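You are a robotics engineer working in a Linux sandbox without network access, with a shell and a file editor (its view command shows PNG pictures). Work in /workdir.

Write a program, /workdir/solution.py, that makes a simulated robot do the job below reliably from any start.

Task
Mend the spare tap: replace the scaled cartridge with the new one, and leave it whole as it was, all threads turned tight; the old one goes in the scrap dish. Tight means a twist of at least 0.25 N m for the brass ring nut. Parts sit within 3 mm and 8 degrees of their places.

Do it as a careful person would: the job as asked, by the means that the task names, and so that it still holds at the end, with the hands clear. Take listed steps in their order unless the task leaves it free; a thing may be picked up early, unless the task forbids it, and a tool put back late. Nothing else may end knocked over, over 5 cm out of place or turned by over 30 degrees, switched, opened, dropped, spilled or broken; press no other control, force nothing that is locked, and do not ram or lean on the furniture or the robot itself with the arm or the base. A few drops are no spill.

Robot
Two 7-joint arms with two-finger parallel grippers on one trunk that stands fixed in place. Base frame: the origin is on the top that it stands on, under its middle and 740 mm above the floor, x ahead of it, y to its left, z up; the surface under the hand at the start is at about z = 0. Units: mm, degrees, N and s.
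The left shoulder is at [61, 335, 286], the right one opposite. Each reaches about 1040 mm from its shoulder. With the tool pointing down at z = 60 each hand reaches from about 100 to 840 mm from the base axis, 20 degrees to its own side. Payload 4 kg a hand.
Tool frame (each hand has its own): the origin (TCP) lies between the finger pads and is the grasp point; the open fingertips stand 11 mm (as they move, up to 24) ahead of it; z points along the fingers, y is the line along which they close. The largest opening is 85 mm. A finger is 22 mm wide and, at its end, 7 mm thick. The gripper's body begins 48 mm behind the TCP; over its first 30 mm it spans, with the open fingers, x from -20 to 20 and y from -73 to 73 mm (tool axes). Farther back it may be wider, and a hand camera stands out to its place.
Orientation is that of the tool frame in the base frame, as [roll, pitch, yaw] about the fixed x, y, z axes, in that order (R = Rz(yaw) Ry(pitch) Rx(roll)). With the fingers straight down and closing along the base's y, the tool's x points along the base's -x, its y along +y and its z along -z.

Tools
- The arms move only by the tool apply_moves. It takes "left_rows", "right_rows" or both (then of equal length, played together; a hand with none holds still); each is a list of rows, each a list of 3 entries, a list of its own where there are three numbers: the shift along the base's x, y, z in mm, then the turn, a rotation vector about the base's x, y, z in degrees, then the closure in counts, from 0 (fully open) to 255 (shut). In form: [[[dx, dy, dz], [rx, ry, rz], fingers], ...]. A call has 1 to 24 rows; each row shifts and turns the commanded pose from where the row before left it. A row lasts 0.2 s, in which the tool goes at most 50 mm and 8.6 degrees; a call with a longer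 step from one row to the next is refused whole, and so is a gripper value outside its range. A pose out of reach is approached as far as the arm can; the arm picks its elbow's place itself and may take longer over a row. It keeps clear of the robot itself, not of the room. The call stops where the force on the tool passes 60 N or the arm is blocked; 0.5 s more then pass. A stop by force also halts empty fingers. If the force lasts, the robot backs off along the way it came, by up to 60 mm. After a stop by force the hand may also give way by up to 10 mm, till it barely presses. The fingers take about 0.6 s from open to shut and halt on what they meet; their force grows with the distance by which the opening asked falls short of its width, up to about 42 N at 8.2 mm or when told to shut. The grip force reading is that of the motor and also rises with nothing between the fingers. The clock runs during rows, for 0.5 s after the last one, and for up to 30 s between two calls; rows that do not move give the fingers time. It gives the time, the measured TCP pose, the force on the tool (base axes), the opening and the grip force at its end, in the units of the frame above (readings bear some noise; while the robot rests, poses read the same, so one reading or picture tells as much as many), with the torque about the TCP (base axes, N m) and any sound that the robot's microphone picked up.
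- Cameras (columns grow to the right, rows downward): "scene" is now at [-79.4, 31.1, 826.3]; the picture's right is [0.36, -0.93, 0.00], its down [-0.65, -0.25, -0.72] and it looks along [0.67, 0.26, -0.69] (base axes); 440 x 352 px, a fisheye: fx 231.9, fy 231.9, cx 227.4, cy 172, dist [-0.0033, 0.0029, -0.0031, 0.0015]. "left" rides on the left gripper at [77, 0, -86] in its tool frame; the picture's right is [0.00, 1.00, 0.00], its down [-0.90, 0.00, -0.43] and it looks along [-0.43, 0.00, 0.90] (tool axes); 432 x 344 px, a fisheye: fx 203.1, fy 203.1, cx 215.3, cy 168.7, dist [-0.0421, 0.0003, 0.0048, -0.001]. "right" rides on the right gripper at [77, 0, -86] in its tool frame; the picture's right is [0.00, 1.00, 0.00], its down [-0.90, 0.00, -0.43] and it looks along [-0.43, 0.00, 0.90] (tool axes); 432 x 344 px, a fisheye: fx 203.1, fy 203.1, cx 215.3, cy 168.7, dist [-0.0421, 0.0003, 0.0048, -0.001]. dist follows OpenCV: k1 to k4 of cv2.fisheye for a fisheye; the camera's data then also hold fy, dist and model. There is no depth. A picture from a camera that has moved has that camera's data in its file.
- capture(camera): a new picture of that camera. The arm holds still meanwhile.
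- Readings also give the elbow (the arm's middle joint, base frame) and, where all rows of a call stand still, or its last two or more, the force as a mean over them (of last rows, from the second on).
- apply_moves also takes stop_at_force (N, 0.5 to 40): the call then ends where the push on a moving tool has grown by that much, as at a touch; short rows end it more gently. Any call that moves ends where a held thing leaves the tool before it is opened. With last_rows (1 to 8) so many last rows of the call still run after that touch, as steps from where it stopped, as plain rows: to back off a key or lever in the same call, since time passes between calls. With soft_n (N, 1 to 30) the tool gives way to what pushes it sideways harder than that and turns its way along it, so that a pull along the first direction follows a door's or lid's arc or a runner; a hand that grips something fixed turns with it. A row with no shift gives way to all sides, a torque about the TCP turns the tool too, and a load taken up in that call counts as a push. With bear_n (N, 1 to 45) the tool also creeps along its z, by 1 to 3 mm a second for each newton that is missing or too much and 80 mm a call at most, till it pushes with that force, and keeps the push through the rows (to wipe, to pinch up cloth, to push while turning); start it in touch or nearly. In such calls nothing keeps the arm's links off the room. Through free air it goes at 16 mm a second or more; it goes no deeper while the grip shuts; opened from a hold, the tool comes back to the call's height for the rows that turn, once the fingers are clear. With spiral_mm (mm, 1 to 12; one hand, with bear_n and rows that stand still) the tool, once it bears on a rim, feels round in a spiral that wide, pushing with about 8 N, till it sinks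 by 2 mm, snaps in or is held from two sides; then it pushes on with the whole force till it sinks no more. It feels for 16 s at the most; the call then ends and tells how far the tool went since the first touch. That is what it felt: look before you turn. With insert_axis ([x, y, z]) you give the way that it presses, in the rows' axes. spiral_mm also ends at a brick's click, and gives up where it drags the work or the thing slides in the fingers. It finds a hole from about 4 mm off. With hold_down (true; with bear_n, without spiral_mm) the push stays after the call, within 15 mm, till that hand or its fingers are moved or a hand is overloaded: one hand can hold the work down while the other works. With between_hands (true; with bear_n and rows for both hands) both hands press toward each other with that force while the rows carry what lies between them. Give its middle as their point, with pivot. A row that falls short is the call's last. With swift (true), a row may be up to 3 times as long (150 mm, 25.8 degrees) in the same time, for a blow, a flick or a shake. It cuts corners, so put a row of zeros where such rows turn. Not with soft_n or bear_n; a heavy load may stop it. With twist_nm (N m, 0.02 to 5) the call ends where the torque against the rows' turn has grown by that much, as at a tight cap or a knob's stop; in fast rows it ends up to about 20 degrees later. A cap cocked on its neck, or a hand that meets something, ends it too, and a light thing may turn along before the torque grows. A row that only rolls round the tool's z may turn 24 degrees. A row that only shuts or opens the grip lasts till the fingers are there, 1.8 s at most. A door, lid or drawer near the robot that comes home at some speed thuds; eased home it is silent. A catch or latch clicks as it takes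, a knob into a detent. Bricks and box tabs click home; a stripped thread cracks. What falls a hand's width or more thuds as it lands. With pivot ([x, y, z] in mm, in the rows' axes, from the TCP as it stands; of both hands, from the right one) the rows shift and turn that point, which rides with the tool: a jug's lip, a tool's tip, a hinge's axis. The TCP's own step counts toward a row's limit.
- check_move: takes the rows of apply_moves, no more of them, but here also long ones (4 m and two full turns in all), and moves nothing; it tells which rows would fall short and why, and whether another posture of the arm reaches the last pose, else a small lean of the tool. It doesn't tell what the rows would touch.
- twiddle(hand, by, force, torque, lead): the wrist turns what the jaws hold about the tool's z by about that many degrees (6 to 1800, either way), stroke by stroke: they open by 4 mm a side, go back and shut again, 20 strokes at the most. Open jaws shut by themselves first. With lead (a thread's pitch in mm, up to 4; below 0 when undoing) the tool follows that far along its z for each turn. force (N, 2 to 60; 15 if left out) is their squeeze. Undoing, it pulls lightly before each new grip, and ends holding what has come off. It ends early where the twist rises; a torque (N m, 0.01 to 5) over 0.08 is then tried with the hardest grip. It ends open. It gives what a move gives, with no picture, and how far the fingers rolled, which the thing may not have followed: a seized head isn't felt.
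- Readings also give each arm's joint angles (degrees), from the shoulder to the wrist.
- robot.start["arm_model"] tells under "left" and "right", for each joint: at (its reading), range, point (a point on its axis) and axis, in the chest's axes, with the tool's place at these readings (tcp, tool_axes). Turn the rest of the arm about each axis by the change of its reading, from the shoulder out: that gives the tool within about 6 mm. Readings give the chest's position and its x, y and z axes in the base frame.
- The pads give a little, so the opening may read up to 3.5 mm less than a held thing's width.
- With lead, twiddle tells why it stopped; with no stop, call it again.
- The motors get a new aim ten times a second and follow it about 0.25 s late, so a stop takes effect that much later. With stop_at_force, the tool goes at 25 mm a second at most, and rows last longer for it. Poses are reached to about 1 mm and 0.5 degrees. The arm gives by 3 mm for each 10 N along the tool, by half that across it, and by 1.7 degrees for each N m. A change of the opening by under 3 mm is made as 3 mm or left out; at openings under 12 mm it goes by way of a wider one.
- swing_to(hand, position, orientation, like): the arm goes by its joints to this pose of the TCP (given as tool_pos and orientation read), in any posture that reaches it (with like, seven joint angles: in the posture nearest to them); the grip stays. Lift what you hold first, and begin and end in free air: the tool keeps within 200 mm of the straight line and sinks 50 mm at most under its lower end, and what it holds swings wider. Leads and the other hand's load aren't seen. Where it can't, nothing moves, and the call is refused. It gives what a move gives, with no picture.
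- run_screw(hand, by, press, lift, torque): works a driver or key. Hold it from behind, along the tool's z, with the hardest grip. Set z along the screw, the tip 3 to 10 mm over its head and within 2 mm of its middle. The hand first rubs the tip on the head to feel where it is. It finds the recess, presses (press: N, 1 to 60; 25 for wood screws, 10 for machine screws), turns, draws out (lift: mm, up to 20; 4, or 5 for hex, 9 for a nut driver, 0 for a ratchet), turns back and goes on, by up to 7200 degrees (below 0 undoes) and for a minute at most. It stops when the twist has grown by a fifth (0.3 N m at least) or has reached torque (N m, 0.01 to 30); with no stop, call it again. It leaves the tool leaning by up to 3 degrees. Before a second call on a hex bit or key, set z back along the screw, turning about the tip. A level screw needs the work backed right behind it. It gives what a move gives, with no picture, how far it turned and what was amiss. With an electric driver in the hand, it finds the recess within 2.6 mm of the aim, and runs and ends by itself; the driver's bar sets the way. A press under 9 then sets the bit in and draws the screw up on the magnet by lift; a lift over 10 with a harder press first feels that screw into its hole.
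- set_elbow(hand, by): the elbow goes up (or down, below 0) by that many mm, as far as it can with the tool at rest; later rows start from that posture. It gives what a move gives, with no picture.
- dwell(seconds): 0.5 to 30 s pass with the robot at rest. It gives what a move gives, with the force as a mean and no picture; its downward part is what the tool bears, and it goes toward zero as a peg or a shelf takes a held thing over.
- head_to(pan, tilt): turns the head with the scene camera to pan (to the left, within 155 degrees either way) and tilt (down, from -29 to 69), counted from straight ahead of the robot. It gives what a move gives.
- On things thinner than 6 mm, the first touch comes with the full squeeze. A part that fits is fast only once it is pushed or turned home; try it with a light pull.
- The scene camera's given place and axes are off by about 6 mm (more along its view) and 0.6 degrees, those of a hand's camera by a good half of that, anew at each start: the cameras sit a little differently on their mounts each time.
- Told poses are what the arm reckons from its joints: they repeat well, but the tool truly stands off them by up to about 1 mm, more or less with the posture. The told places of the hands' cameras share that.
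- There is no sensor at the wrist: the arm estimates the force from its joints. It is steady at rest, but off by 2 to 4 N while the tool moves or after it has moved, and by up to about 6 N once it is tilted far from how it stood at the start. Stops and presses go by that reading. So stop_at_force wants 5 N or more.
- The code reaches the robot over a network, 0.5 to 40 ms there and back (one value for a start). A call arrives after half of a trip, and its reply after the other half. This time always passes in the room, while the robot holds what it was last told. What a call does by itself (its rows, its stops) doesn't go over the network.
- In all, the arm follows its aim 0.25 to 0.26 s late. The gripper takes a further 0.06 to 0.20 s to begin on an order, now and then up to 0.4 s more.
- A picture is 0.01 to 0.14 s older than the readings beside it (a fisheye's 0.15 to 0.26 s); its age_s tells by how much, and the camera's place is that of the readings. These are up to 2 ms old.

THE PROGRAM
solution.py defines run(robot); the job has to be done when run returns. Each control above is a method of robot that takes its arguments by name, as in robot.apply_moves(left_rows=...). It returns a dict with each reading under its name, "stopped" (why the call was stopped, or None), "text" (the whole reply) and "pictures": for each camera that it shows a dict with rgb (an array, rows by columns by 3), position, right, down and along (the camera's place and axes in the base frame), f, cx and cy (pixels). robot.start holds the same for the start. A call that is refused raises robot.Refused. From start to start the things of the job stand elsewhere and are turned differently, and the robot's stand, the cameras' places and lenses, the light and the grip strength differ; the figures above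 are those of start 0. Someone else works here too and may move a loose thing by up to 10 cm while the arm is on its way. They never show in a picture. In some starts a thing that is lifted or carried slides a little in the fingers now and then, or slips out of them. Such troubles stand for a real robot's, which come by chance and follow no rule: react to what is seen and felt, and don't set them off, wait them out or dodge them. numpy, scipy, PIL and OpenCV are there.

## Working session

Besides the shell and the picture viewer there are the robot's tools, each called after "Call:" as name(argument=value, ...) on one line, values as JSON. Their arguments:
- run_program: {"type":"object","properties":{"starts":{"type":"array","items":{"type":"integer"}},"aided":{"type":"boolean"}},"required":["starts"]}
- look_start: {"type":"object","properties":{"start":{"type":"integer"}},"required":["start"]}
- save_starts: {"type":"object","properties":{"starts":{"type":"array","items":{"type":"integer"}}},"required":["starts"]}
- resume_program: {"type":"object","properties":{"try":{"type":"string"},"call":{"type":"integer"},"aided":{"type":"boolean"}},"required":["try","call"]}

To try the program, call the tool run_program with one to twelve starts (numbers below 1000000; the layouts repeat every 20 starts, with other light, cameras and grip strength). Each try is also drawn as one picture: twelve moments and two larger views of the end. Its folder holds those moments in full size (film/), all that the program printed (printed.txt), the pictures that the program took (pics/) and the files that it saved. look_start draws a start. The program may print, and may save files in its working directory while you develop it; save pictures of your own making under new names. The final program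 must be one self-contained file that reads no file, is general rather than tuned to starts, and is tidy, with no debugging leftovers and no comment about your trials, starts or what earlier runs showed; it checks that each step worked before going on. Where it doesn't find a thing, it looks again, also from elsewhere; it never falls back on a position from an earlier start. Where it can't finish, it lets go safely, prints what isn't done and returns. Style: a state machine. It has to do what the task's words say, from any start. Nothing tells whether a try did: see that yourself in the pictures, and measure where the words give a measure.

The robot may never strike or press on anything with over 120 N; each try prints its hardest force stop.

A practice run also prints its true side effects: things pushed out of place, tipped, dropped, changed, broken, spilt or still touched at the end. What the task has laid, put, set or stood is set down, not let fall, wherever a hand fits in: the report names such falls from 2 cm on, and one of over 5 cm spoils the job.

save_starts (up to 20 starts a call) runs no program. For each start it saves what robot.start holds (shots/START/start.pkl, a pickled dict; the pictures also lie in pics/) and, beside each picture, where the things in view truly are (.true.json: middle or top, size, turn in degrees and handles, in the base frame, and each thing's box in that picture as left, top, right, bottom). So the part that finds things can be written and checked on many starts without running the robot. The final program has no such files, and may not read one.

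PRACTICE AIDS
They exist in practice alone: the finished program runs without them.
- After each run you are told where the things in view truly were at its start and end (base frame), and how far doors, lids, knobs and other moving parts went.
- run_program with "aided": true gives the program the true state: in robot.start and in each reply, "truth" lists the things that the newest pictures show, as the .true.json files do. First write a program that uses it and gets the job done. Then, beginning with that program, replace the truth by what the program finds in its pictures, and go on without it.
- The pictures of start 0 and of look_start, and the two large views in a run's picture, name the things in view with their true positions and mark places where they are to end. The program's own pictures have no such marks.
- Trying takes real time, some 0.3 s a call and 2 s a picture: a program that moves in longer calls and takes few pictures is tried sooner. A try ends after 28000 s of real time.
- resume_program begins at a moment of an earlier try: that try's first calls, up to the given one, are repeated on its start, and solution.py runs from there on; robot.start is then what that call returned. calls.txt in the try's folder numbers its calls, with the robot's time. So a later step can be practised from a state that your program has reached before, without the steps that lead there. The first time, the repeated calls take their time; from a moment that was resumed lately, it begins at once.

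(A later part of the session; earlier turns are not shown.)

```bash
cd /workdir && cat src/c_tap.py src/d_parts.py
```

```text
# ---------------------------------------------------------------- the tap

PLATE_SIZE, PLATE_TOP, PLATE_OFFSET = (180.0, 140.0), 8.0, 30.0
DOTS_HEIGHT, DOTS_APART = 154.3, 8.0


@dataclass
class Tap:
    """The foot of the tap's axis and the direction of its spout."""
    place: np.ndarray
    yaw: float

    def plate_middle(self):
        return self.place + PLATE_OFFSET * heading(self.yaw)

    def reversed(self):
        """The other pose that has its plate in the same place."""
        return Tap(2 * self.plate_middle() - self.place, self.yaw + 180)

    def outline(self, eye):
        """Points where the plate ends against the table for this eye, and their normals."""
        points, normals = rim_points(PLATE_SIZE, self.yaw, 5.0, 8.0)
        points = points + self.plate_middle()
        facing = ((eye - points) * normals).sum(axis=1) > 0
        return points + np.where(facing, 0.0, PLATE_TOP)[:, None] * UP, normals

    def hides(self, eye, points):
        """Which points the tap's body, spout or lever may cover."""
        hidden = np.zeros(points.shape[:-1], bool)
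        along, across = heading(self.yaw), heading(self.yaw + 90)
        for z in np.arange(10.0, 175.0, 8.0):
            share = (z - eye[2]) / (points[..., 2] - eye[2])
            spot = eye + share[..., None] * (points - eye) - self.place
            u, v = spot @ along, spot @ across
            hidden |= np.hypot(u, v) < 31
            if 55 < z < 100 or z > 145:
                hidden |= (u > 0) & (u < (138 if z < 100 else 99)) & (np.abs(v) < 19)
        return hidden


def find_tap(views, like=0.0):
    """A rough pose of the tap, from its dark plate on the table, or None.

    Of the two ways that the spout may point, it is the one nearer to the yaw given.
    """
    score, middle, yaw = find_rectangle(table_layer(views, "teal", PLATE_TOP), table_layer(views, "wood", 0), PLATE_SIZE, 8.0)
    yaw = like + wrap(2 * (yaw - like)) / 2
    return Tap(middle - PLATE_OFFSET * heading(yaw), yaw) if score > 0.25 else None


def dot_contrast(views, tap):
    """How plainly the handle's red and blue dots show over the axis of this pose."""
    spots = Grid(tap.place - 8, tap.place + 9, 1.0).points(DOTS_HEIGHT)
    aside = DOTS_APART / 2 * heading(tap.yaw + 90)
    return sum((view.read(view.ruddy, spots - aside) - view.read(view.ruddy, spots + aside)).max() for view in views)


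def plate_edges(view, tap, reach):
    """Where the plate's outline is seen: the points' numbers, their pixels and normals."""
    points, normals = tap.outline(view.place)
    pixels = view.project(points)
    tangent = view.project(points + np.cross(UP, normals)) - pixels
    across = tangent[:, ::-1] * [1, -1] / np.linalg.norm(tangent, axis=1)[:, None]
    across *= np.sign(((view.project(points + normals) - pixels) * across).sum(axis=1))[:, None]
    steps = np.arange(-reach - 4, reach + 4.01, 0.25)
    lines = pixels[:, None] + steps[:, None] * across[:, None]
    teal, wood = view.pick(view.teal, lines), view.pick(view.wood, lines)
    red = view.pick(view.rgb, lines) @ np.array([1.0, 0.0, -0.7], np.float32)
    slope = (red[:, 20:-12] - red[:, 12:-20]) * teal[:, :-32] * np.maximum(wood[:, 32:], 0.3)
    clear = np.ones(len(points), bool)
    for side in (-6.0, 6.0):
        clear &= view.shows(points + side * normals) & ~tap.hides(view.place, points + side * normals)
    numbers, found = [], []
    for i in np.flatnonzero(clear & (slope.max(axis=1) > 5)):
        stretch = red[i, slope[i].argmax():][2:31]
        low, high = stretch[:3].mean(), stretch[-3:].mean()
        if high - low > 12:
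            bright = np.clip((stretch - low) / (high - low), -0.1, 1.1)
            offset = steps[slope[i].argmax() + 30] + 0.125 - 0.25 * bright.sum()
            numbers.append(i)
            found.append(pixels[i] + offset * across[i])
    return numbers, np.reshape(found, (-1, 2)), across[numbers]


def fit_tap(views, tap, mount=None):
    """Refine the tap's pose on the plate's edges, and the camera's mount if one is given.

    Returns the pose, or None if the edges do not bear it out, and the mount.
    """
    state = np.concatenate([tap.place[:2], [tap.yaw, 0.0], [] if mount is None else mount])

    def pose(values):
        if mount is not None:
            for view in views:
                view.remount(values[4:])
        return Tap(at(values, 0), values[2])

    def misses(values, edges):
        guess = pose(values)
        return np.concatenate([
            ((view.project(guess.outline(view.place)[0][numbers]) - pixels) * across).sum(axis=1) + values[3]
            for view, (numbers, pixels, across) in zip(views, edges)])

    def cost(values, edges):
        prior = values[3:] / np.array([0.5, 3, 3, 3, 0.4, 0.4, 0.4])[:len(values) - 3]
        return np.concatenate([misses(values, edges), 0.5 * prior])

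    for reach in (9, 4, 2):
        edges = [plate_edges(view, pose(state), reach) for view in views]
        if sum(len(numbers) for numbers, _, _ in edges) < 20:
            return None, mount
        state = least_squares(cost, state, args=(edges,), loss="cauchy", f_scale=reach / 5, max_nfev=20).x
    fitting = np.abs(misses(state, edges)) < 0.8
    normals = rim_points(PLATE_SIZE, 0, 5.0, 8.0)[1][np.concatenate([numbers for numbers, _, _ in edges]).astype(int)]
    if np.abs(normals[fitting, :2]).sum(axis=0).min() < 8 * len(views) or fitting.mean() < 0.7:
        return None, mount
    return pose(state), (None if mount is None else state[4:])


# ---------------------------------------------------------------- loose things

@dataclass(frozen=True)
class Part:
    name: str
    width: float    # of its round body
    length: float   # of that body
    height: float   # in all
    hold: float     # the TCP's height over its foot
    seat: float     # its foot's height in the whole tap
    entered: float  # with its foot below this height it has found its way on
    crown: float    # the height, in the whole tap, at which the fingertips meet it
    span: float     # their opening for that


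HANDLE = Part("handle", 48, 24, 36, 25, 131, 142, 156, 14)
DOME = Part("dome cover", 52, 38, 38, 32, 92, 108, 128.5, 36)
NUT = Part("ring nut", 47, 26, 26, 25, 96, 110, 122, 30)
OLD = Part("scaled cartridge", 35, 40, 66, 49.5, 80, 96, 146, 0)
NEW = Part("new cartridge", 35, 40, 66, 44, 80, 96, 146, 0)

THREAD_PITCH, THREAD_LENGTH = 1.5, 4.5
LEVER_LENGTH, LEVER_WIDTH, LEVER_TOP = 93.0, 22.0, 167.0
LEVER_GRIP = np.array([80.0, 0.0, 18.0])    # from the middle of the hub
DISH_SIZE, DISH_RIM, DISH_FLOOR = (130.0, 110.0), 25.0, 4.0


@dataclass
class Pose:
    """Where a part rests: the point under its body, its yaw, and its roll from upright about that yaw."""
    part: Part
    ground: np.ndarray
    yaw: float = 0.0
    roll: float = 0.0
    score: float = 1.0

    @property
    def lying(self):
        return self.roll % 180 != 0

    @property
    def middle(self):
        return self.ground + UP * (self.part.width if self.lying else self.part.length) / 2

    @property
    def axes(self):
        propped = 0.0 if self.part is not HANDLE or self.roll == 0 else 9.0 if self.lying else -6.0
        return turn("z", self.yaw) @ turn("y", propped) @ turn("x", self.roll)

    @property
    def thickness(self):
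        """What the jaws close on."""
        return self.part.length if self.lying and self.part is HANDLE else self.part.width

    @property
    def opening(self):
        """How wide the jaws come down round it."""
        return min(self.thickness + 30, 85.0)

    @property
    def hold(self):
        """The TCP's height over the ground.  The old cartridge is taken low down, as its roll is hard to see."""
        return self.part.width / 2 + 10 if self.lying or self.part is OLD and self.ground[2] < OLD.seat else self.part.hold

    @property
    def top(self):
        return self.ground[2] + (self.part.width if self.lying else self.part.height)

    def grip(self, phi, tilt):
        """Where the TCP goes to hold the part with the tool at these angles."""
        depth = self.ground[2] + self.hold - self.middle[2]
        return self.middle - max(depth, fingertip(self.thickness) - 6 if tilt else 0) * tool_axes(phi, tilt)[:, 2]

    def matches(self, other):
        """Whether a grip that suits one pose suits the other."""
        turned = abs(wrap(self.yaw - other.yaw)) if self.lying or self.part is HANDLE else 0.0
        return self.roll == other.roll and turned < 20 and apart(self.ground, other.ground) < 12

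    def points(self, local):
        """Points given from the part's foot in its own axes."""
        return self.middle + (local - UP * self.part.length / 2) @ self.axes.T


@dataclass
class Dish:
    place: np.ndarray
    yaw: float


def find_dish(views):
    """The red dish, or None."""
    red = table_layer(views, "red", DISH_RIM - 5)
    score, middle, yaw = find_rectangle(red, 1.0 - red, DISH_SIZE, 9.0)
    return Dish(at(middle, DISH_FLOOR), yaw) if score > 0.35 else None


def holds_something(view, dish):
    """Whether a patch of the dish's floor is covered."""
    points = TABLE.points(DISH_FLOOR + 12)[TABLE.box(dish.place, dish.yaw, np.array(DISH_SIZE) - 40)]
    return (view.read(view.red, points) < 0.3).sum() * TABLE.cell ** 2 > 400


def ring(radius, z):
    return np.array([radius * heading(angle) + z * UP for angle in range(0, 360, 12)])


def lathe(*profile):
    """Points on a turned surface, from its (radius, height) profile going up the outside, with their normals."""
    points, normals = [], []
    for (r0, z0), (r1, z1) in zip(profile, profile[1:]):
        points += [ring(r0, z0), ring(r1, z1)]
        normals += [ring(z1 - z0, r0 - r1) / np.hypot(r1 - r0, z1 - z0)] * 2
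    return np.concatenate(points), np.concatenate(normals)


@dataclass
class Looks:
    """What tells a part in a picture."""
    colour: str         # a colour class of View
    rolls: tuple        # the ways it can come to rest
    body: tuple         # from lathe
    extras: tuple = ()  # more convex pieces in that colour
    holes: tuple = ()   # convex pieces that may show any colour
    mark: tuple = ()    # a layer of View, points where it is high and points where it is low
    marked: tuple = ()  # the rolls in which the mark shows
    mirror: bool = False


LEVER = np.array([(x, y, z + rise) for x, z in ((22, 15), (LEVER_LENGTH, 30)) for y in (-11, 11) for rise in (0, 5)], float)
HUB = lathe((0, 0), (24, 0), (24, 18), (22, 21), (14, 23), (0, 24))
CAP = lathe((0, 0), (26, 0), (26, 27), (23, 33), (13, 38))
CARTRIDGE = lathe((0, 0), (17.5, 0), (17.5, 40), (0, 40))
STEM = (np.vstack([ring(12, 40), ring(12, 48)]), np.vstack([ring(4.5, 48), ring(4.5, 66)]))
RED_DOT, BLUE_DOT = (ring(0.8, 23.3) + [0, side, 0] for side in (-4, 4))
LOOKS = {
    HANDLE: Looks("grey", (0, 90, 180, 270), HUB, (LEVER,), (), ("ruddy", RED_DOT, BLUE_DOT), (0,), True),
    DOME: Looks("grey", (0, 90, 180), CAP, (), (ring(14, 38),), ("shade", ring(16, 37), ring(10, 38)), (0, 180), True),
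    NUT: Looks("brass", (0, 90, 180), lathe((0, 0), (23.5, 0), (23.5, 26), (0, 26)), (), (ring(13.5, 26),),
               ("shade", ring(15, 26), ring(10, 26)), (0, 180)),
    OLD: Looks("mottled", (0, 90), CARTRIDGE, STEM),
    NEW: Looks("blue", (0, 90), CARTRIDGE, (), STEM, ("grey", np.vstack([ring(7, 46), ring(2, 57)])[::2], ring(15, 30)), (0, 90)),
}


class Patch:
    """A piece of a picture laid on a level plane, where a part's outline is tried against its colour."""

    LEVEL, RADIUS, CELL, RIM = 20.0, 135.0, 1.25, 11.0

    def __init__(self, view, part, middle, hidden):
        self.view, self.looks = view, LOOKS[part]
        self.grid = Grid(middle - self.RADIUS, middle + self.RADIUS, self.CELL)
        points = self.grid.points(self.LEVEL)
        seen = view.shows(points) & ~hidden[TABLE.index(points)]
        colour = view.read(getattr(view, self.looks.colour), points)
        self.shown, self.inside, self.outside = (np.where(seen, colour, np.float32(unseen)) for unseen in (0, 0.65, 0.15))

    def paint(self, pieces, rim=0.0):
        """A mask of what these convex pieces cover, and of a rim round them."""
        eye, mask = self.view.place, np.zeros(self.inside.shape, np.uint8)
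        for piece in pieces:
            flat = eye + (piece - eye) * ((self.LEVEL - eye[2]) / (piece[:, 2:] - eye[2]))
            hull = cv2.convexHull(np.rint((flat[:, :2] - self.grid.low)[:, ::-1] * 16 / self.CELL).astype(np.int32))
            cv2.fillConvexPoly(mask, hull, 1, cv2.LINE_8, 4)
            if rim:
                cv2.polylines(mask, [hull], True, 1, int(2 * rim / self.CELL), cv2.LINE_8, 4)
        return mask

    def cover(self, pose):
        """Masks of where the part would show its colour in this pose, and of its surroundings."""
        looks = self.looks
        body = pose.points(looks.body[0])
        if looks.mirror:    # where chrome mirrors the table it looks like the table
            normals, rays = looks.body[1] @ pose.axes.T, body - self.view.place
            facing = (rays * normals).sum(axis=1)
            upward = rays[:, 2] - 2 * facing * normals[:, 2] > -0.25 * np.linalg.norm(rays, axis=1)
            body = body[(facing < 0) & (upward | (looks.body[1][:, 2] < -0.9))]
        pieces = [body] + [pose.points(piece) for piece in looks.extras]
        cover, holes = self.paint(pieces), self.paint([pose.points(piece) for piece in looks.holes])
        return cover if pose.lying else cover & ~holes, self.paint(pieces, self.RIM) & ~cover & ~holes

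    def score(self, pose):
        """How well this pose explains the picture, from 0 to 1."""
        cover, around = self.cover(pose)
        marked = 0.4
        if pose.roll in self.looks.marked:
            layer, *spots = self.looks.mark
            high, low = self.view.read(getattr(self.view, layer), pose.points(np.array(spots)))
            marked = float(np.tanh(np.maximum(high - low, 0) / 0.4).mean())
        outline = cv2.mean(self.inside, cover)[0] * (1 - cv2.mean(self.outside, around)[0]) ** 2
        return outline * ramp(cv2.mean(self.shown, cover)[0], 0.05, 0.35) * (0.7 + 0.3 * marked)

    def refine(self, pose, steps):
        """Shift and turn the pose while its score grows."""
        best = self.score(pose)
        moves = [(heading(angle), 0.0) for angle in range(0, 360, 90)]
        if pose.lying or pose.part is HANDLE:
            moves += [(np.zeros(3), 2.0), (np.zeros(3), -2.0)]
        for step in steps:
            for _ in range(5):
                tries = [replace(pose, ground=pose.ground + step * shift, yaw=pose.yaw + step * spin) for shift, spin in moves]
                scores = [self.score(other) for other in tries]
                if max(scores) <= best:
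                    break
                best, pose = max(scores), tries[np.argmax(scores)]
        return replace(pose, score=best)


def blobs(view, part, hidden, within):
    """Places on the table where the part's colour stands out from what is around it."""
    points = TABLE.points(Patch.LEVEL)
    colour = view.read(getattr(view, LOOKS[part].colour), points) * (view.shows(points) & ~hidden)
    spread = part.width / 4 / TABLE.cell
    peak = (blur(colour, 1.2 * spread) - 1.5 * blur(colour, 3 * spread)) * within
    for _ in range(4):
        cell = np.unravel_index(peak.argmax(), peak.shape)
        if peak[cell] < 0.03:
            return
        yield points[cell]
        peak[TABLE.disc(points[cell], 30)] = 0


def find_poses(view, part, hidden, within, floor):
    """The poses of a part that the picture bears out, the likeliest first.

    hidden, within and floor are layers on TABLE: what something else covers in this view,
    where to look, and how high a part would rest.
    """
    found = []
    for blob in blobs(view, part, hidden, within):
        patch = Patch(view, part, blob, hidden)
        for roll in LOOKS[part].rolls:
            pose = Pose(part, at(blob, floor[TABLE.index(blob)]), 0.0, roll)
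            rise = pose.middle[2] + (8 if LOOKS[part].mirror else 0) - Patch.LEVEL
            pose.ground[:2] += (view.place - blob)[:2] * rise / (view.place[2] - Patch.LEVEL)
            yaws = range(0, 360, 15) if pose.lying or part is HANDLE else [0]
            pose = patch.refine(max((replace(pose, yaw=float(yaw)) for yaw in yaws), key=patch.score), (5, 2.5))
            if pose.score > 0.25:
                found.append(patch.refine(pose, (1.2, 0.6)))
    return sorted(found, key=lambda pose: -pose.score)


def changed(view, before):
    """The cells of TABLE near which two views from the same place differ."""
    points = TABLE.points(Patch.LEVEL)
    steps = [view.read(getattr(view, name), points) - before.read(getattr(before, name), points)
             for name in ("shade", "ruddy", "sallow")]
    change = sum(np.abs(step - blur(step, 10)) for step in steps)
    return blur(change, 2.5) > 0.1
```

```bash
cd /workdir && cat src/e_room.py src/f_hand.py; cat dev/tail.py; cat dev/f.sh; cat dev/v.py; ls runs | tail -15
```

```text
# ---------------------------------------------------------------- room for the hand

SHOULDER = np.array([61.0, -335.0, 286.0])
MIRROR = np.array([1.0, -1.0, 1.0])
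WRIST_BACK, WRIST_NEAR, WRIST_FAR = 310.0, 270.0, 700.0
ROLL_RANGE = 140.0
TRAVEL, WALL = 215.0, 900.0


def outward(place):
    return np.degrees(np.arctan2(place[..., 1] - SHOULDER[1], place[..., 0] - SHOULDER[0]))


def unwound(phi, place):
    """The same direction, counted as the wrist can roll to it at this place."""
    return outward(place) + wrap(phi - outward(place))


def in_reach(places, phi, tilt=0.0):
    wrist = places - WRIST_BACK * tool_axes(phi, tilt)[:, 2]
    span = np.linalg.norm(wrist - SHOULDER, axis=-1)
    return (span > WRIST_NEAR) & (span < WRIST_FAR) & (np.abs(wrap(phi - outward(wrist))) < ROLL_RANGE)


def hand_points(opening):
    """Points on the outside of the gripper, its camera and the wrist, in tool axes."""
    half, tip = opening / 2, fingertip(opening - 25)
    rings = [(11, half, tip), (11, half + 9, tip), (11, half + 16, -10), (20, half + 31, -35), (20, 73, -60)]
    points = [(sx * x, sy * y, z) for x, y, z in rings for sx in (-1, 1) for sy in (-1, 1)]
    points += [(x, y, -78) for x in (55, 80, 108) for y in (-25, 0, 25)]
    points += [(*(55 * heading(angle)[:2]), z) for z in range(-80, -380, -30) for angle in range(0, 360, 45)]
    return np.array(points, float)


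def bare_in(view):
    """Which cells of TABLE this view shows, and which of them look like the wood around them."""
    points = TABLE.points(0)
    seen = view.shows(points)
    wood = (view.read(view.wood, points) > 0.5) & seen
    ruddy = view.read(view.ruddy, points)
    usual = ruddy
    for _ in range(2):
        weight = (wood & (ruddy > usual - 0.04)).astype(np.float32)
        usual = blur(ruddy * weight, 20) / (blur(weight, 20) + 1e-4)
    bare = wood & (ruddy > usual - 0.075)
    return seen, morph(bare | ~seen, cv2.MORPH_ERODE, 12) & seen


def morph(cells, operation, size):
    return cv2.morphologyEx(cells.astype(np.uint8), operation, np.ones((int(size / TABLE.cell) | 1,) * 2, np.uint8)) > 0


def distance_from(cells):
    return np.minimum(cv2.distanceTransform((~cells).astype(np.uint8), cv2.DIST_L2, 5), 100) * TABLE.cell


class Table:
    """Where the table is bare, where a part would rest on a board, and how high the scenery stands.

    A large patch that no view shows as wood is taken for something tall, and all
    beyond the table's edges for a wall.
    """

    def __init__(self, views):
        seen, bare = np.sum([bare_in(view) for view in views], axis=0)
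        self.bare, glimpsed = (morph(cv2.medianBlur(cells.astype(np.uint8), 3), cv2.MORPH_OPEN, 20)
                               for cells in (bare >= np.maximum(0.5 * seen, 1), bare >= 1))
        self.floor = PLATE_TOP * (morph(morph(~self.bare, cv2.MORPH_OPEN, 64), cv2.MORPH_DILATE, 24) & ~self.bare)
        large = morph(morph(~glimpsed, cv2.MORPH_OPEN, 156), cv2.MORPH_DILATE, 120) & morph(~self.bare, cv2.MORPH_OPEN, 100)
        large = morph(large, cv2.MORPH_DILATE, 16) & ~self.bare
        self.height = np.minimum(265.0, 30.0 * large + 3.0 * distance_from(~large))
        inside = np.pad(np.outer(self.bare.sum(axis=1) > 20, self.bare.sum(axis=0) > 12)[1:-1, 1:-1], 1)
        self.height[morph(~inside, cv2.MORPH_DILATE, 48)] = WALL
        for column in (SHOULDER, SHOULDER * MIRROR, np.array([-20.0, 0.0])):
            self.height[TABLE.box(column, 0, (130, 130))] = WALL


class Room:
    """How high things stand on the table, and how far the hand keeps from them."""

    LEVELS = np.array([0.0, 12.0, 22.0, 45.0, 75.0, 110.0, 150.0, 200.0, 270.0])

    def __init__(self, table, tap, dish, poses):
        self.height = np.maximum(table.height, 20.0 * ~table.bare)
        for pose in poses:
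            part = pose.part
            self.add_box(pose.points(UP * part.height / 2), pose.yaw,
                         (part.width, part.height if pose.lying else part.width), max(part.height, part.width) + 8)
            if part is HANDLE:
                self.add_box(pose.ground + LEVER_LENGTH / 2 * heading(pose.yaw), pose.yaw, (LEVER_LENGTH, 24), 36)
        self.tap, self.screens = tap, self.height.copy()
        self.add_box(tap.plate_middle(), tap.yaw, PLATE_SIZE, PLATE_TOP)
        self.add_box(tap.place + 70 * heading(tap.yaw), tap.yaw, (140, 38), 98)
        self.add_box(tap.place, tap.yaw, (58, 58), 148)
        self.add_box(dish.place, dish.yaw, DISH_SIZE, DISH_RIM)
        self.gaps = np.dstack([distance_from(self.height > level) for level in self.LEVELS])

    def add_box(self, middle, yaw, size, height):
        inside = TABLE.box(middle, yaw, size)
        self.height[inside] = np.maximum(self.height[inside], height)

    def hidden_from(self, eye, clear=None):
        """The cells of TABLE on which something stands between this eye and a loose part.

        Round a place known to be clear, only the tap counts.
        """
        points = TABLE.points(Patch.LEVEL)
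        hidden = np.zeros(points.shape[:2], bool)
        for z in np.arange(36.0, min(eye[2] - 20, 270), 10.0):
            hidden |= self.screens[TABLE.index(points + (eye - points) * (z - Patch.LEVEL) / (eye[2] - Patch.LEVEL))] >= z
        if clear is not None:
            hidden &= ~TABLE.disc(clear, 30)
        return hidden | self.tap.hides(eye, points)

    def gap(self, points):
        """The least level distance of these points from what stands as high as they do."""
        level = np.maximum(np.searchsorted(self.LEVELS, points[..., 2]) - 1, 0)
        return self.gaps[(*TABLE.index(points), level)].min(axis=-1)

    def hand_gap(self, places, phi, tilt, opening):
        """That distance for the hand at these places; below zero where the arm does not reach them."""
        gap = self.gap(places[..., None, :] + hand_points(opening) @ tool_axes(phi, tilt).T)
        above = places * [1, 1, 0] + TRAVEL * UP
        return np.where(in_reach(places, phi, tilt) & in_reach(above, phi, tilt), np.minimum(gap, 35.0), -100.0)

    def free_spots(self, pose, facing, tilts, near):
        """Places on the table to set a held part down, each with a phi, the best first.

        The part's yaw is phi + facing.  The hand needs room there at each of the
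        tilts, and room to take the part up again from above.
        """
        part = pose.part
        spots = TABLE.points(0)[::3, ::3].reshape(-1, 3)
        around = self.gap(spots[:, None]) - part.width / 2
        spots, around = spots[around > 12], around[around > 12]
        way = near + np.linspace(0, 1, 12)[:, None] * (spots[:, None] - near)
        detour = np.minimum(self.gap(way * [1, 1, 0] + 160 * UP) - 45, 25)
        worth = np.minimum(around, 55) + detour - 0.04 * np.linalg.norm((spots - near)[:, :2], axis=1)
        worth -= 0.3 * np.maximum(330 - np.linalg.norm((spots - SHOULDER * MIRROR)[:, :2], axis=1), 0)
        grips, choices = spots + pose.hold * UP, []
        for phi in np.arange(0.0, 360.0, 15.0):
            again = [phi + facing + 180] if part is HANDLE else [phi] if pose.lying else [phi, phi + 90]
            room = np.min([self.hand_gap(grips, phi, tilt, part.width + 16) for tilt in tilts]
                          + [self.hand_gap(grips, side, 0, part.width + 30) for side in again], axis=0)
            if part is HANDLE:
                lever = np.array([50.0, 75.0, 100.0])[:, None] * heading(phi + facing)
                room = np.minimum(room, self.gap(spots[:, None] + lever) - 12)
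            total = worth + 2 * room - 0.03 * np.abs(wrap(again[0] - outward(spots)))
            choices += [(total[i], spots[i], phi) for i in np.argsort(-total)[:40:8] if room[i] > (8 if any(tilts) else 3)]
        return [(spot, phi) for _, spot, phi in sorted(choices, key=lambda choice: -choice[0])]

# ---------------------------------------------------------------- the hands

class Dropped(Trouble):
    """The part has left the fingers."""


STILL = (np.zeros(3), np.zeros(3))
HOME, HOME_JOINTS = np.array([350.0, -135.0, 440.0]), [34, 6, 0, 76, 0, 98, 146]


def hand_state(reply, side):
    axes = Rotation.from_euler("xyz", reply[side + "_orientation"], degrees=True).as_matrix()
    return np.array(reply[side + "_tool_pos"], float), axes, reply[side + "_grip_width"]


def leg(start, end, count):
    """Even (shift, turn) steps from one (place, phi, tilt) to another."""
    frames = [tool_axes(*angles) for angles in np.linspace(start[1:], end[1:], count + 1)]
    return [((end[0] - start[0]) / count, Rotation.from_matrix(after @ before.T).as_rotvec(degrees=True))
            for before, after in zip(frames, frames[1:])]


class Hand:
    """One arm: it moves, grips, feels, listens and looks."""

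    def __init__(self, robot, side):
        self.robot, self.side = robot, side
        self.mount = np.zeros(6)
        self.closure = 0
        self.loaded = False
        self.sounds = ""
        self.tilt = 0.0
        place, wrist = np.array(robot.start[side + "_tool_pos"]), robot.start[side + "_joint angles"][6]
        self.phi = outward(place) + wrist if side == "right" else -outward(place * MIRROR) - wrist
        self.take_in(robot.start)

    def take_in(self, reply):
        self.place, self.axes, self.opening = hand_state(reply, self.side)
        if self.axes[2, 2] < -0.3:
            self.phi += wrap(bearing(self.axes[:, 1]) + 90 - self.phi)
        self.twist = reply[self.side + "_ft_torque"][2]
        self.sounds += " ".join(line for line in reply.get("text", "").splitlines() if "heard" in line)

    def rows(self, steps):
        return {self.side + "_rows": [[shift.tolist(), spin.tolist(), self.closure] for shift, spin in steps]}

    def play(self, steps, **guard):
        """Run (shift, turn) steps.  Tells whether a guard stopped them."""
        while steps:
            batch, steps = steps[:24], steps[24:]
            reply = self.robot.apply_moves(**self.rows(batch), **guard)
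            self.phi += sum(spin[2] for _, spin in batch) / 2
            self.take_in(reply)
            stopped = reply["stopped"] or ""
            if self.loaded and (self.opening < 4 or "left the tool" in stopped):
                self.loaded = False
                raise Dropped("the part slipped out of the fingers")
            if "left the tool" in stopped:
                done = re.search(r"row (\d+)", stopped)
                steps = batch[max(int(done[1]), 1) if done else 1:] + steps
            elif stopped and not guard:
                raise Trouble(f"the arm was stopped: {stopped}")
            elif stopped:
                return True
        return False

    def reaches(self, *poses):
        """Whether the arm can pass these (place, phi, tilt) one after the other."""
        poses = [(self.place, self.phi, self.tilt), *poses]
        steps = [step for start, end in zip(poses, poses[1:]) for step in leg(start, end, 3)]
        return "fall short" not in self.robot.check_move(**self.rows(steps))["text"]

    def rest(self, rows=2, **guard):
        return self.play([STILL] * rows, **guard)

    def slide(self, shift, step=10.0, settle=2, **guard):
        count = int(np.ceil(np.linalg.norm(shift) / step))
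        return self.play([(shift / count, np.zeros(3))] * count + [STILL] * settle, **guard)

    def nudge(self, rise, step=4.0, **guard):
        return self.slide(rise * UP, step, 0, **guard)

    def roll(self, angle, step=8.0, **guard):
        """Turn about the tool's own axis; positive is anticlockwise as seen from the wrist."""
        count = max(1, int(np.ceil(abs(angle) / step)))
        axis = UP if self.tilt == 0 else -self.axes[:, 2]
        return self.play([(np.zeros(3), axis * angle / count)] * count, **guard)

    def go(self, place, phi=None, tilt=None, step=40.0, settle=2):
        """Go straight to a pose, from free air."""
        phi = self.phi if phi is None else phi
        self.tilt = self.tilt if tilt is None else tilt
        for _ in range(2):
            start = (self.place, self.phi, np.degrees(np.arctan2(-self.axes[:, 2] @ heading(self.phi), -self.axes[2, 2])))
            askew = Rotation.from_matrix(tool_axes(*start[1:]) @ self.axes.T).as_rotvec(degrees=True)
            swing = np.hypot(phi - self.phi, self.tilt - start[2]) + np.linalg.norm(askew)
            count = int(np.ceil(max(np.linalg.norm(place - self.place) / step, swing / 7.5, 1)))
            spread = min(int(np.linalg.norm(askew)) + 1, count)
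            self.play([(shift, spin + askew / spread * (k < spread))
                       for k, (shift, spin) in enumerate(leg(start, (place, phi, self.tilt), count))] + [STILL] * settle)
            self.phi = phi + wrap(self.phi - phi) if self.tilt > -70 else phi
            if np.linalg.norm(place - self.place) < 8:
                return
        raise Trouble("the arm cannot reach its aim")

    def go_home(self):
        """Swing high over the table into the posture from which all of it is best reached."""
        place, phi = (HOME, 180.0) if self.side == "right" else (HOME * MIRROR, -180.0)
        self.rise(350)
        with suppress(self.robot.Refused):
            reply = self.robot.swing_to(hand=self.side, position=place.tolist(), orientation=[180, 0, 180], like=HOME_JOINTS)
            self.phi, self.tilt = phi, 0.0
            self.take_in(reply)

    def rise(self, z=TRAVEL):
        if self.place[2] < z - 3:
            self.go(at(self.place, z), step=25.0, settle=0)

    def travel(self, place, phi, tilt=0.0):
        """Go to a pose over the top of everything on the table, upright where the arm's reach allows."""
        self.rise()
        above, phi = at(place, max(place[2], TRAVEL)), unwound(phi, place)
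        if self.tilt and in_reach(self.place, self.phi):
            self.go(self.place, tilt=0.0, settle=0)
        if tilt and in_reach(above, phi):
            self.go(above, phi, 0.0, settle=0)
        self.go(above, phi, tilt)
        if place[2] < TRAVEL:
            self.go(place, step=25.0)

    def lower(self, z, step=2.0, force=6.0):
        """Go down to z, or until something holds the hand up there.  Tells whether it did."""
        last = np.inf
        while self.place[2] > z + 0.5:
            if not self.nudge(z - self.place[2], step, stop_at_force=force):
                return False
            if self.place[2] > last - 1.5:
                return True
            last = self.place[2]
        return last < np.inf

    def open(self, width):
        self.loaded = False
        self.closure = int(np.clip(round(3 * (85.1 - width)), 0, 255))
        self.rest(1)

    def grip(self, width, more=2.2):
        """Shut the fingers.  Tells whether they met something of this width, or up to so much more."""
        self.closure = 255
        self.rest(1)
        return -3.0 < self.opening - width < more

    def look(self):
        picture = self.robot.capture(camera=self.side)["pictures"][self.side]
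        return View(picture, (self.place, self.axes, self.opening), self.mount)


# ======== DEV
import pickle as _pk, time as _tm
SLIPS=4; SLIP_P=dict(handle=.35,dome=.35,ring=.4,scaled=.9,new=.5)
_S=dict(state='',truth={},job=None,t0=_tm.time(),n=0)
def _log(*a):
    with open('log.txt','a') as f: print(*a,file=f)
def _name(part,T):
    key={HANDLE:'handle',DOME:'dome',NUT:'nut',OLD:'scaled',NEW:'new cart'}[part]
    return next((T[k] for k in T if key in k and 'goal' not in k and 'centre' in T[k]),None)
class _Robot:
    def __init__(s,r): s.r=r; s.start=r.start; s.Refused=r.Refused
    def __getattr__(s,k): return getattr(s.r,k)
    def check_move(s,**k):
        r=s.r.check_move(**k); _S['n']+=1
        if 'short' in r['text']: _log(_S['n'],'  CHECK',r['text'][:200])
        return r
    def apply_moves(s,**k):
        j=_S['job']
        if DEV_EXTRA and j.hand.loaded and 'right_rows' in k and len(k)==1 and _S.get('load')!=id(j.held):
            _S['load']=id(j.held); _S['keep']=j.held; _S['at']=None
            rng=_S.setdefault('rng',np.random.default_rng(int(abs(s.start['right_tool_pos'][0]*1000+s.start['pictures']['right']['rgb'].sum()))+DEV_EXTRA))
            c=_S.setdefault('slips',Counter())
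            if c[j.stage()]<1 and sum(c.values())<SLIPS and rng.random()<SLIP_P[j.part.name.split()[0]]: _S['at']=int(rng.choice([1,2,3,5,7,9,12])); c[j.stage()]+=1
        if DEV_EXTRA and j.hand.loaded and _S.get('at') is not None and 'right_rows' in k and len(k)==1:
            rows=k['right_rows']; n=_S['at']; _S['at']-=len(rows)
            if n<=len(rows):
                _S['at']=None; z=[[0,0,0],[0,0,0]]
                s.r.apply_moves(right_rows=rows[:max(n,1)]+[z+[int(3*(85.1-j.hand.opening-5))]]*3); _S['n']+=1; _log('>>> INJECTED SLIP')
                s.r.apply_moves(right_rows=[z+[int(3*(85.1-j.hand.opening-5))]]); k=dict(right_rows=[z+[255]])
        r=s.r.apply_moves(**k); _S['n']+=1
        h='right' if 'right_rows' in k else 'left'
        rows=k[h+'_rows']; d=np.sum([x[0] for x in rows],0); a=np.sum([x[1] for x in rows],0)
        ex=[l for l in r['text'].split('\n') if not l.startswith(('clock','left_','right_','chest','head')) and 'joints allow' not in l and 'as much as' not in l]
        _log(f"{_S['n']} {r['clock']:.0f} {'L ' if h=='left' else ''}{_S['state']} d{np.round(d,1).tolist()} a{a[2]:.0f} g{rows[0][2]}",{x:y for x,y in k.items() if x!=h+'_rows'} or '','p',r[h+'_tool_pos'],'F',r[h+'_contact_force'],'Tz',r[h+'_ft_torque'][2],'w',r[h+'_grip_width'],'j',np.round(r[h+'_joint angles'])[[0,1,2,6]].astype(int).tolist(),'STOP' if r['stopped'] else '',ex or '')
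        return r
    def swing_to(s,**k):
        r=s.r.swing_to(**k); _S['n']+=1; h=k['hand']; _log(_S['n'],r['clock'],'SWING',h,r[h+'_tool_pos'],r[h+'_joint angles'],r['stopped']); return r
    def capture(s,camera):
        r=s.r.capture(camera=camera); _S['n']+=1; j=_S['job']; h=j.hand
        T={x['name']:x for x in r.get('truth') or []}; _S['truth']=T
        pz=lambda p:(p.ground,p.yaw,p.roll) if isinstance(p,Pose) else p
        m=dict(pic=r['pictures'][camera],truth=r.get('truth'),hand=(h.place,h.axes,h.opening) if camera=='right' else None,mount=h.mount,state=_S['state'],part=j.part and j.part.name,load=h.loaded and j.part.name,tap=j.tap and (j.tap.place,j.tap.yaw),n=_S['n'],where={k.name:pz(v) for k,v in j.where.items()},dish=j.dish and (j.dish.place,j.dish.yaw),bare=j.table and np.packbits(j.table.bare),height=j.table and j.table.height.astype(np.uint16) if 'search' in _S['state'] else None)
        _pk.dump(m,open(f"v{_S['n']:03d}_{_S['state'].replace(':','_')}.pkl",'wb'))
        t=j.part and _name(j.part,T)
        if t and not h.loaded: _log('   TRUE',j.part.name,t['centre'],'yaw',t['yaw'],'tilt',t['tilt'])
        if h.loaded and t:
            c=np.array(t['centre'])-(34.5*heading(t['yaw']) if j.part is HANDLE else 0)
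            _log('   INHAND',j.part.name,'rel',np.round((c-h.place)@h.axes-[0,0,j.part.hold-j.part.height/2],1).tolist(),'tilt',t['tilt'],'yaw',round(wrap(t['yaw']-h.phi)),'z',h.place[2])
        return r
_fp=find_poses
def find_poses(view,part,*a,**k):
    t0=_tm.process_time(); P=_fp(view,part,*a,**k)
    _log('   FOUND',part.name,[(np.round(p.ground,1).tolist(),round(wrap(p.yaw)),p.roll,round(p.score,2)) for p in P[:3]],f'{_tm.process_time()-t0:.1f}s'); return P
for _k in 'clear_view survey calibrate choose search take_off pick_off park scrap fetch stand_up hand_over take_back offer straighten screw press finish recover give_up'.split():
    def _wrap(f,k):
        def g(self,*a):
            _S['state']=k+':'+(self.part.name.split()[0] if self.part else ''); return f(self,*a)
        g.__name__=k; return g
    if hasattr(Job,_k): setattr(Job,_k,_wrap(getattr(Job,_k),_k))
_tm0=Job.tap_moved
def _tm1(self):
    d=_tm0(self); T=_S['truth'].get('spare mixer tap')
    _log('   TAP moved',round(d,2),np.round(self.tap.place[:2],1).tolist(),T and np.round((self.tap.place-np.array(T['centre'])+35*heading(T['yaw']))[:2],1).tolist()); return d
Job.tap_moved=_tm1
_print=print
def print(*a,**k):
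    _print(*a,**k)
    if 'file' not in k: _log('>>>',*a)
if DEV_EXTRA:
    _lift=Job.lift
    def _lift2(self,pose,tilt=None):
        _lift(self,pose,tilt)
        if self.part is HANDLE and self.where[OLD] is SCRAPPED and _S['state'].startswith('fetch') and not pose.roll:
            e=float(np.random.default_rng().uniform(-18,18)); self.facing+=e; _log('>>> INJECTED YAW',e)
    Job.lift=_lift2
def run(robot):
    _pk.dump({k:v for k,v in robot.start.items()},open('start.pkl','wb'))
    j=Job(_Robot(robot)); _S['job']=j
    try: j.run()
    finally: print('real',round(_tm.time()-_S['t0']),'calls',_S['n'])
sed "s/{'stop_at_force': \([0-9.]*\)}/sf\1/; s/, /,/g; s/stopped in row.*the torque grew.*/TWIST/; s/d\[0.0,0.0,0.0\] //; s/ a-\?0 / /" | cut -c1-${1:-170}
import sys; sys.path.insert(0,'/workdir/dev')
from mont import *
import argparse
a=argparse.ArgumentParser(); a.add_argument('f',nargs='+'); a.add_argument('-o',default='pics/a.png'); a.add_argument('-c',type=int,default=3); a.add_argument('-s',type=float,default=1.3); a.add_argument('-n',action='store_true'); a.add_argument('-r',type=int,nargs=4)
x=a.parse_args(); mont(x.f,x.o,x.c,x.s,not x.n,x.r)
026_start204
026_start206
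026_start207
026_start208
026_start213
026_start214
026_start5
027_start101
027_start106
027_start107
027_start109
027_start11
027_start112
027_start115
027_start117
```

```bash
cd /workdir && ls runs/027_start101 | head -20; cat runs/027_start101/printed.txt; grep -n '>>>' runs/027_start101/log.txt | head -60; cat dev/mont.py
```

```text
calls.txt
film
film.png
log.txt
pics
printed.txt
solution.py
start.pkl
v005_survey_.pkl
v007_survey_.pkl
v009_survey_.pkl
v011_survey_.pkl
v013_calibrate_.pkl
v015_calibrate_.pkl
v017_calibrate_.pkl
v019_calibrate_.pkl
v021_calibrate_.pkl
v024_search_new.pkl
v027_take_off_handle.pkl
v029_take_off_handle.pkl
park (handle): the part slipped out of the fingers
pick_off (handle): it is not on the tap
fetch (handle): it is not where it was
fetch (handle): it is not where it was
fetch (handle): the fingers cannot get round it
take_off (scaled cartridge): the part slipped out of the fingers
fetch (new cartridge): it is out of reach
press (dome cover): it is not home
fetch (handle): the part slipped out of the fingers
fetch (handle): the part slipped out of the fingers
fetch (handle): the fingers cannot get round it
fetch (handle): the fingers cannot get round it
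park (handle): the part slipped out of the fingers
fetch (handle): the part slipped out of the fingers
fetch (handle): the part slipped out of the fingers
fetch (handle): the part slipped out of the fingers
fetch (handle): the part slipped out of the fingers
Not done: the handle is on the table.
real 3431 calls 1448
31:>>> INJECTED SLIP
33:>>> park (handle): the part slipped out of the fingers
71:>>> pick_off (handle): it is not on the tap
102:>>> fetch (handle): it is not where it was
142:>>> fetch (handle): it is not where it was
199:>>> fetch (handle): the fingers cannot get round it
330:>>> INJECTED SLIP
332:>>> take_off (scaled cartridge): the part slipped out of the fingers
402:>>> fetch (new cartridge): it is out of reach
579:>>> press (dome cover): it is not home
654:>>> INJECTED SLIP
656:>>> fetch (handle): the part slipped out of the fingers
684:>>> fetch (handle): the part slipped out of the fingers
734:>>> fetch (handle): the fingers cannot get round it
778:>>> fetch (handle): the fingers cannot get round it
808:>>> INJECTED YAW -10.832537826481605
828:>>> INJECTED YAW 8.450103862548527
848:>>> INJECTED YAW -15.687452243584952
868:>>> INJECTED YAW -9.850158925036055
888:>>> INJECTED YAW 13.929166415284442
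890:>>> park (handle): the part slipped out of the fingers
926:>>> fetch (handle): the part slipped out of the fingers
955:>>> INJECTED YAW 3.4901560737353634
977:>>> INJECTED YAW -15.862362542676626
998:>>> INJECTED YAW -15.58683745840193
1021:>>> INJECTED YAW -17.57906055136684
1051:>>> INJECTED YAW 15.975505099700015
1076:>>> fetch (handle): the part slipped out of the fingers
1098:>>> INJECTED YAW 4.542824398145694
1122:>>> INJECTED YAW 15.655340420224036
1146:>>> fetch (handle): the part slipped out of the fingers
1178:>>> INJECTED YAW 16.165939887278213
1206:>>> INJECTED YAW -13.229961842165741
1230:>>> INJECTED YAW 6.502857285138518
1251:>>> INJECTED YAW 14.746951036547976
1271:>>> INJECTED YAW -14.030326382306793
1291:>>> INJECTED YAW 0.6277125677628916
1311:>>> fetch (handle): the part slipped out of the fingers
1339:>>> INJECTED YAW -8.936746831724811
1362:>>> INJECTED YAW 7.107154247268795
1385:>>> INJECTED YAW 12.199843942624991
1405:>>> INJECTED YAW 3.590338295550378
1426:>>> INJECTED YAW -17.630030421054077
1450:>>> INJECTED YAW 14.68160402503515
1474:>>> INJECTED YAW 17.28673072929908
1497:>>> INJECTED YAW 4.614593975257854
1517:>>> INJECTED YAW -10.09331239410026
1537:>>> INJECTED YAW 10.907961897921304
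1557:>>> INJECTED YAW 5.142345681901894
1578:>>> INJECTED YAW -16.581333953775143
1601:>>> INJECTED YAW -9.418268419085543
1621:>>> INJECTED YAW -3.58742289788076
1630:>>> Not done: the handle is on the table.
1631:>>> real 3431 calls 1448
import sys,glob,pickle,numpy as np,cv2
def load(f):
    if f.endswith('.pkl'):
        d=pickle.load(open(f,'rb')); return d['pic']['rgb'] if 'pic' in d else d['rgb']
    return cv2.imread(f)[:,:,::-1]
def mont(fs,out,cols=3,sc=1.5,flip=False,crop=None):
    ims=[]
    for f in fs:
        im=load(f) if isinstance(f,str) else f
        if crop: im=im[crop[1]:crop[3],crop[0]:crop[2]]
        if flip: im=im[::-1,::-1]
        im=cv2.resize(np.ascontiguousarray(im),None,fx=sc,fy=sc,interpolation=cv2.INTER_CUBIC)
        if isinstance(f,str): cv2.putText(im,f.split('/')[-1][:28],(3,14),0,0.5,(255,255,0),1)
        ims.append(im)
    h=max(i.shape[0] for i in ims); w=max(i.shape[1] for i in ims)
    rows=(len(ims)+cols-1)//cols
    M=np.zeros((h*rows,w*cols,3),np.uint8)
    for i,im in enumerate(ims): M[(i//cols)*h:(i//cols)*h+im.shape[0],(i%cols)*w:(i%cols)*w+im.shape[1]]=im
    cv2.imwrite(out,M[:,:,::-1])
```

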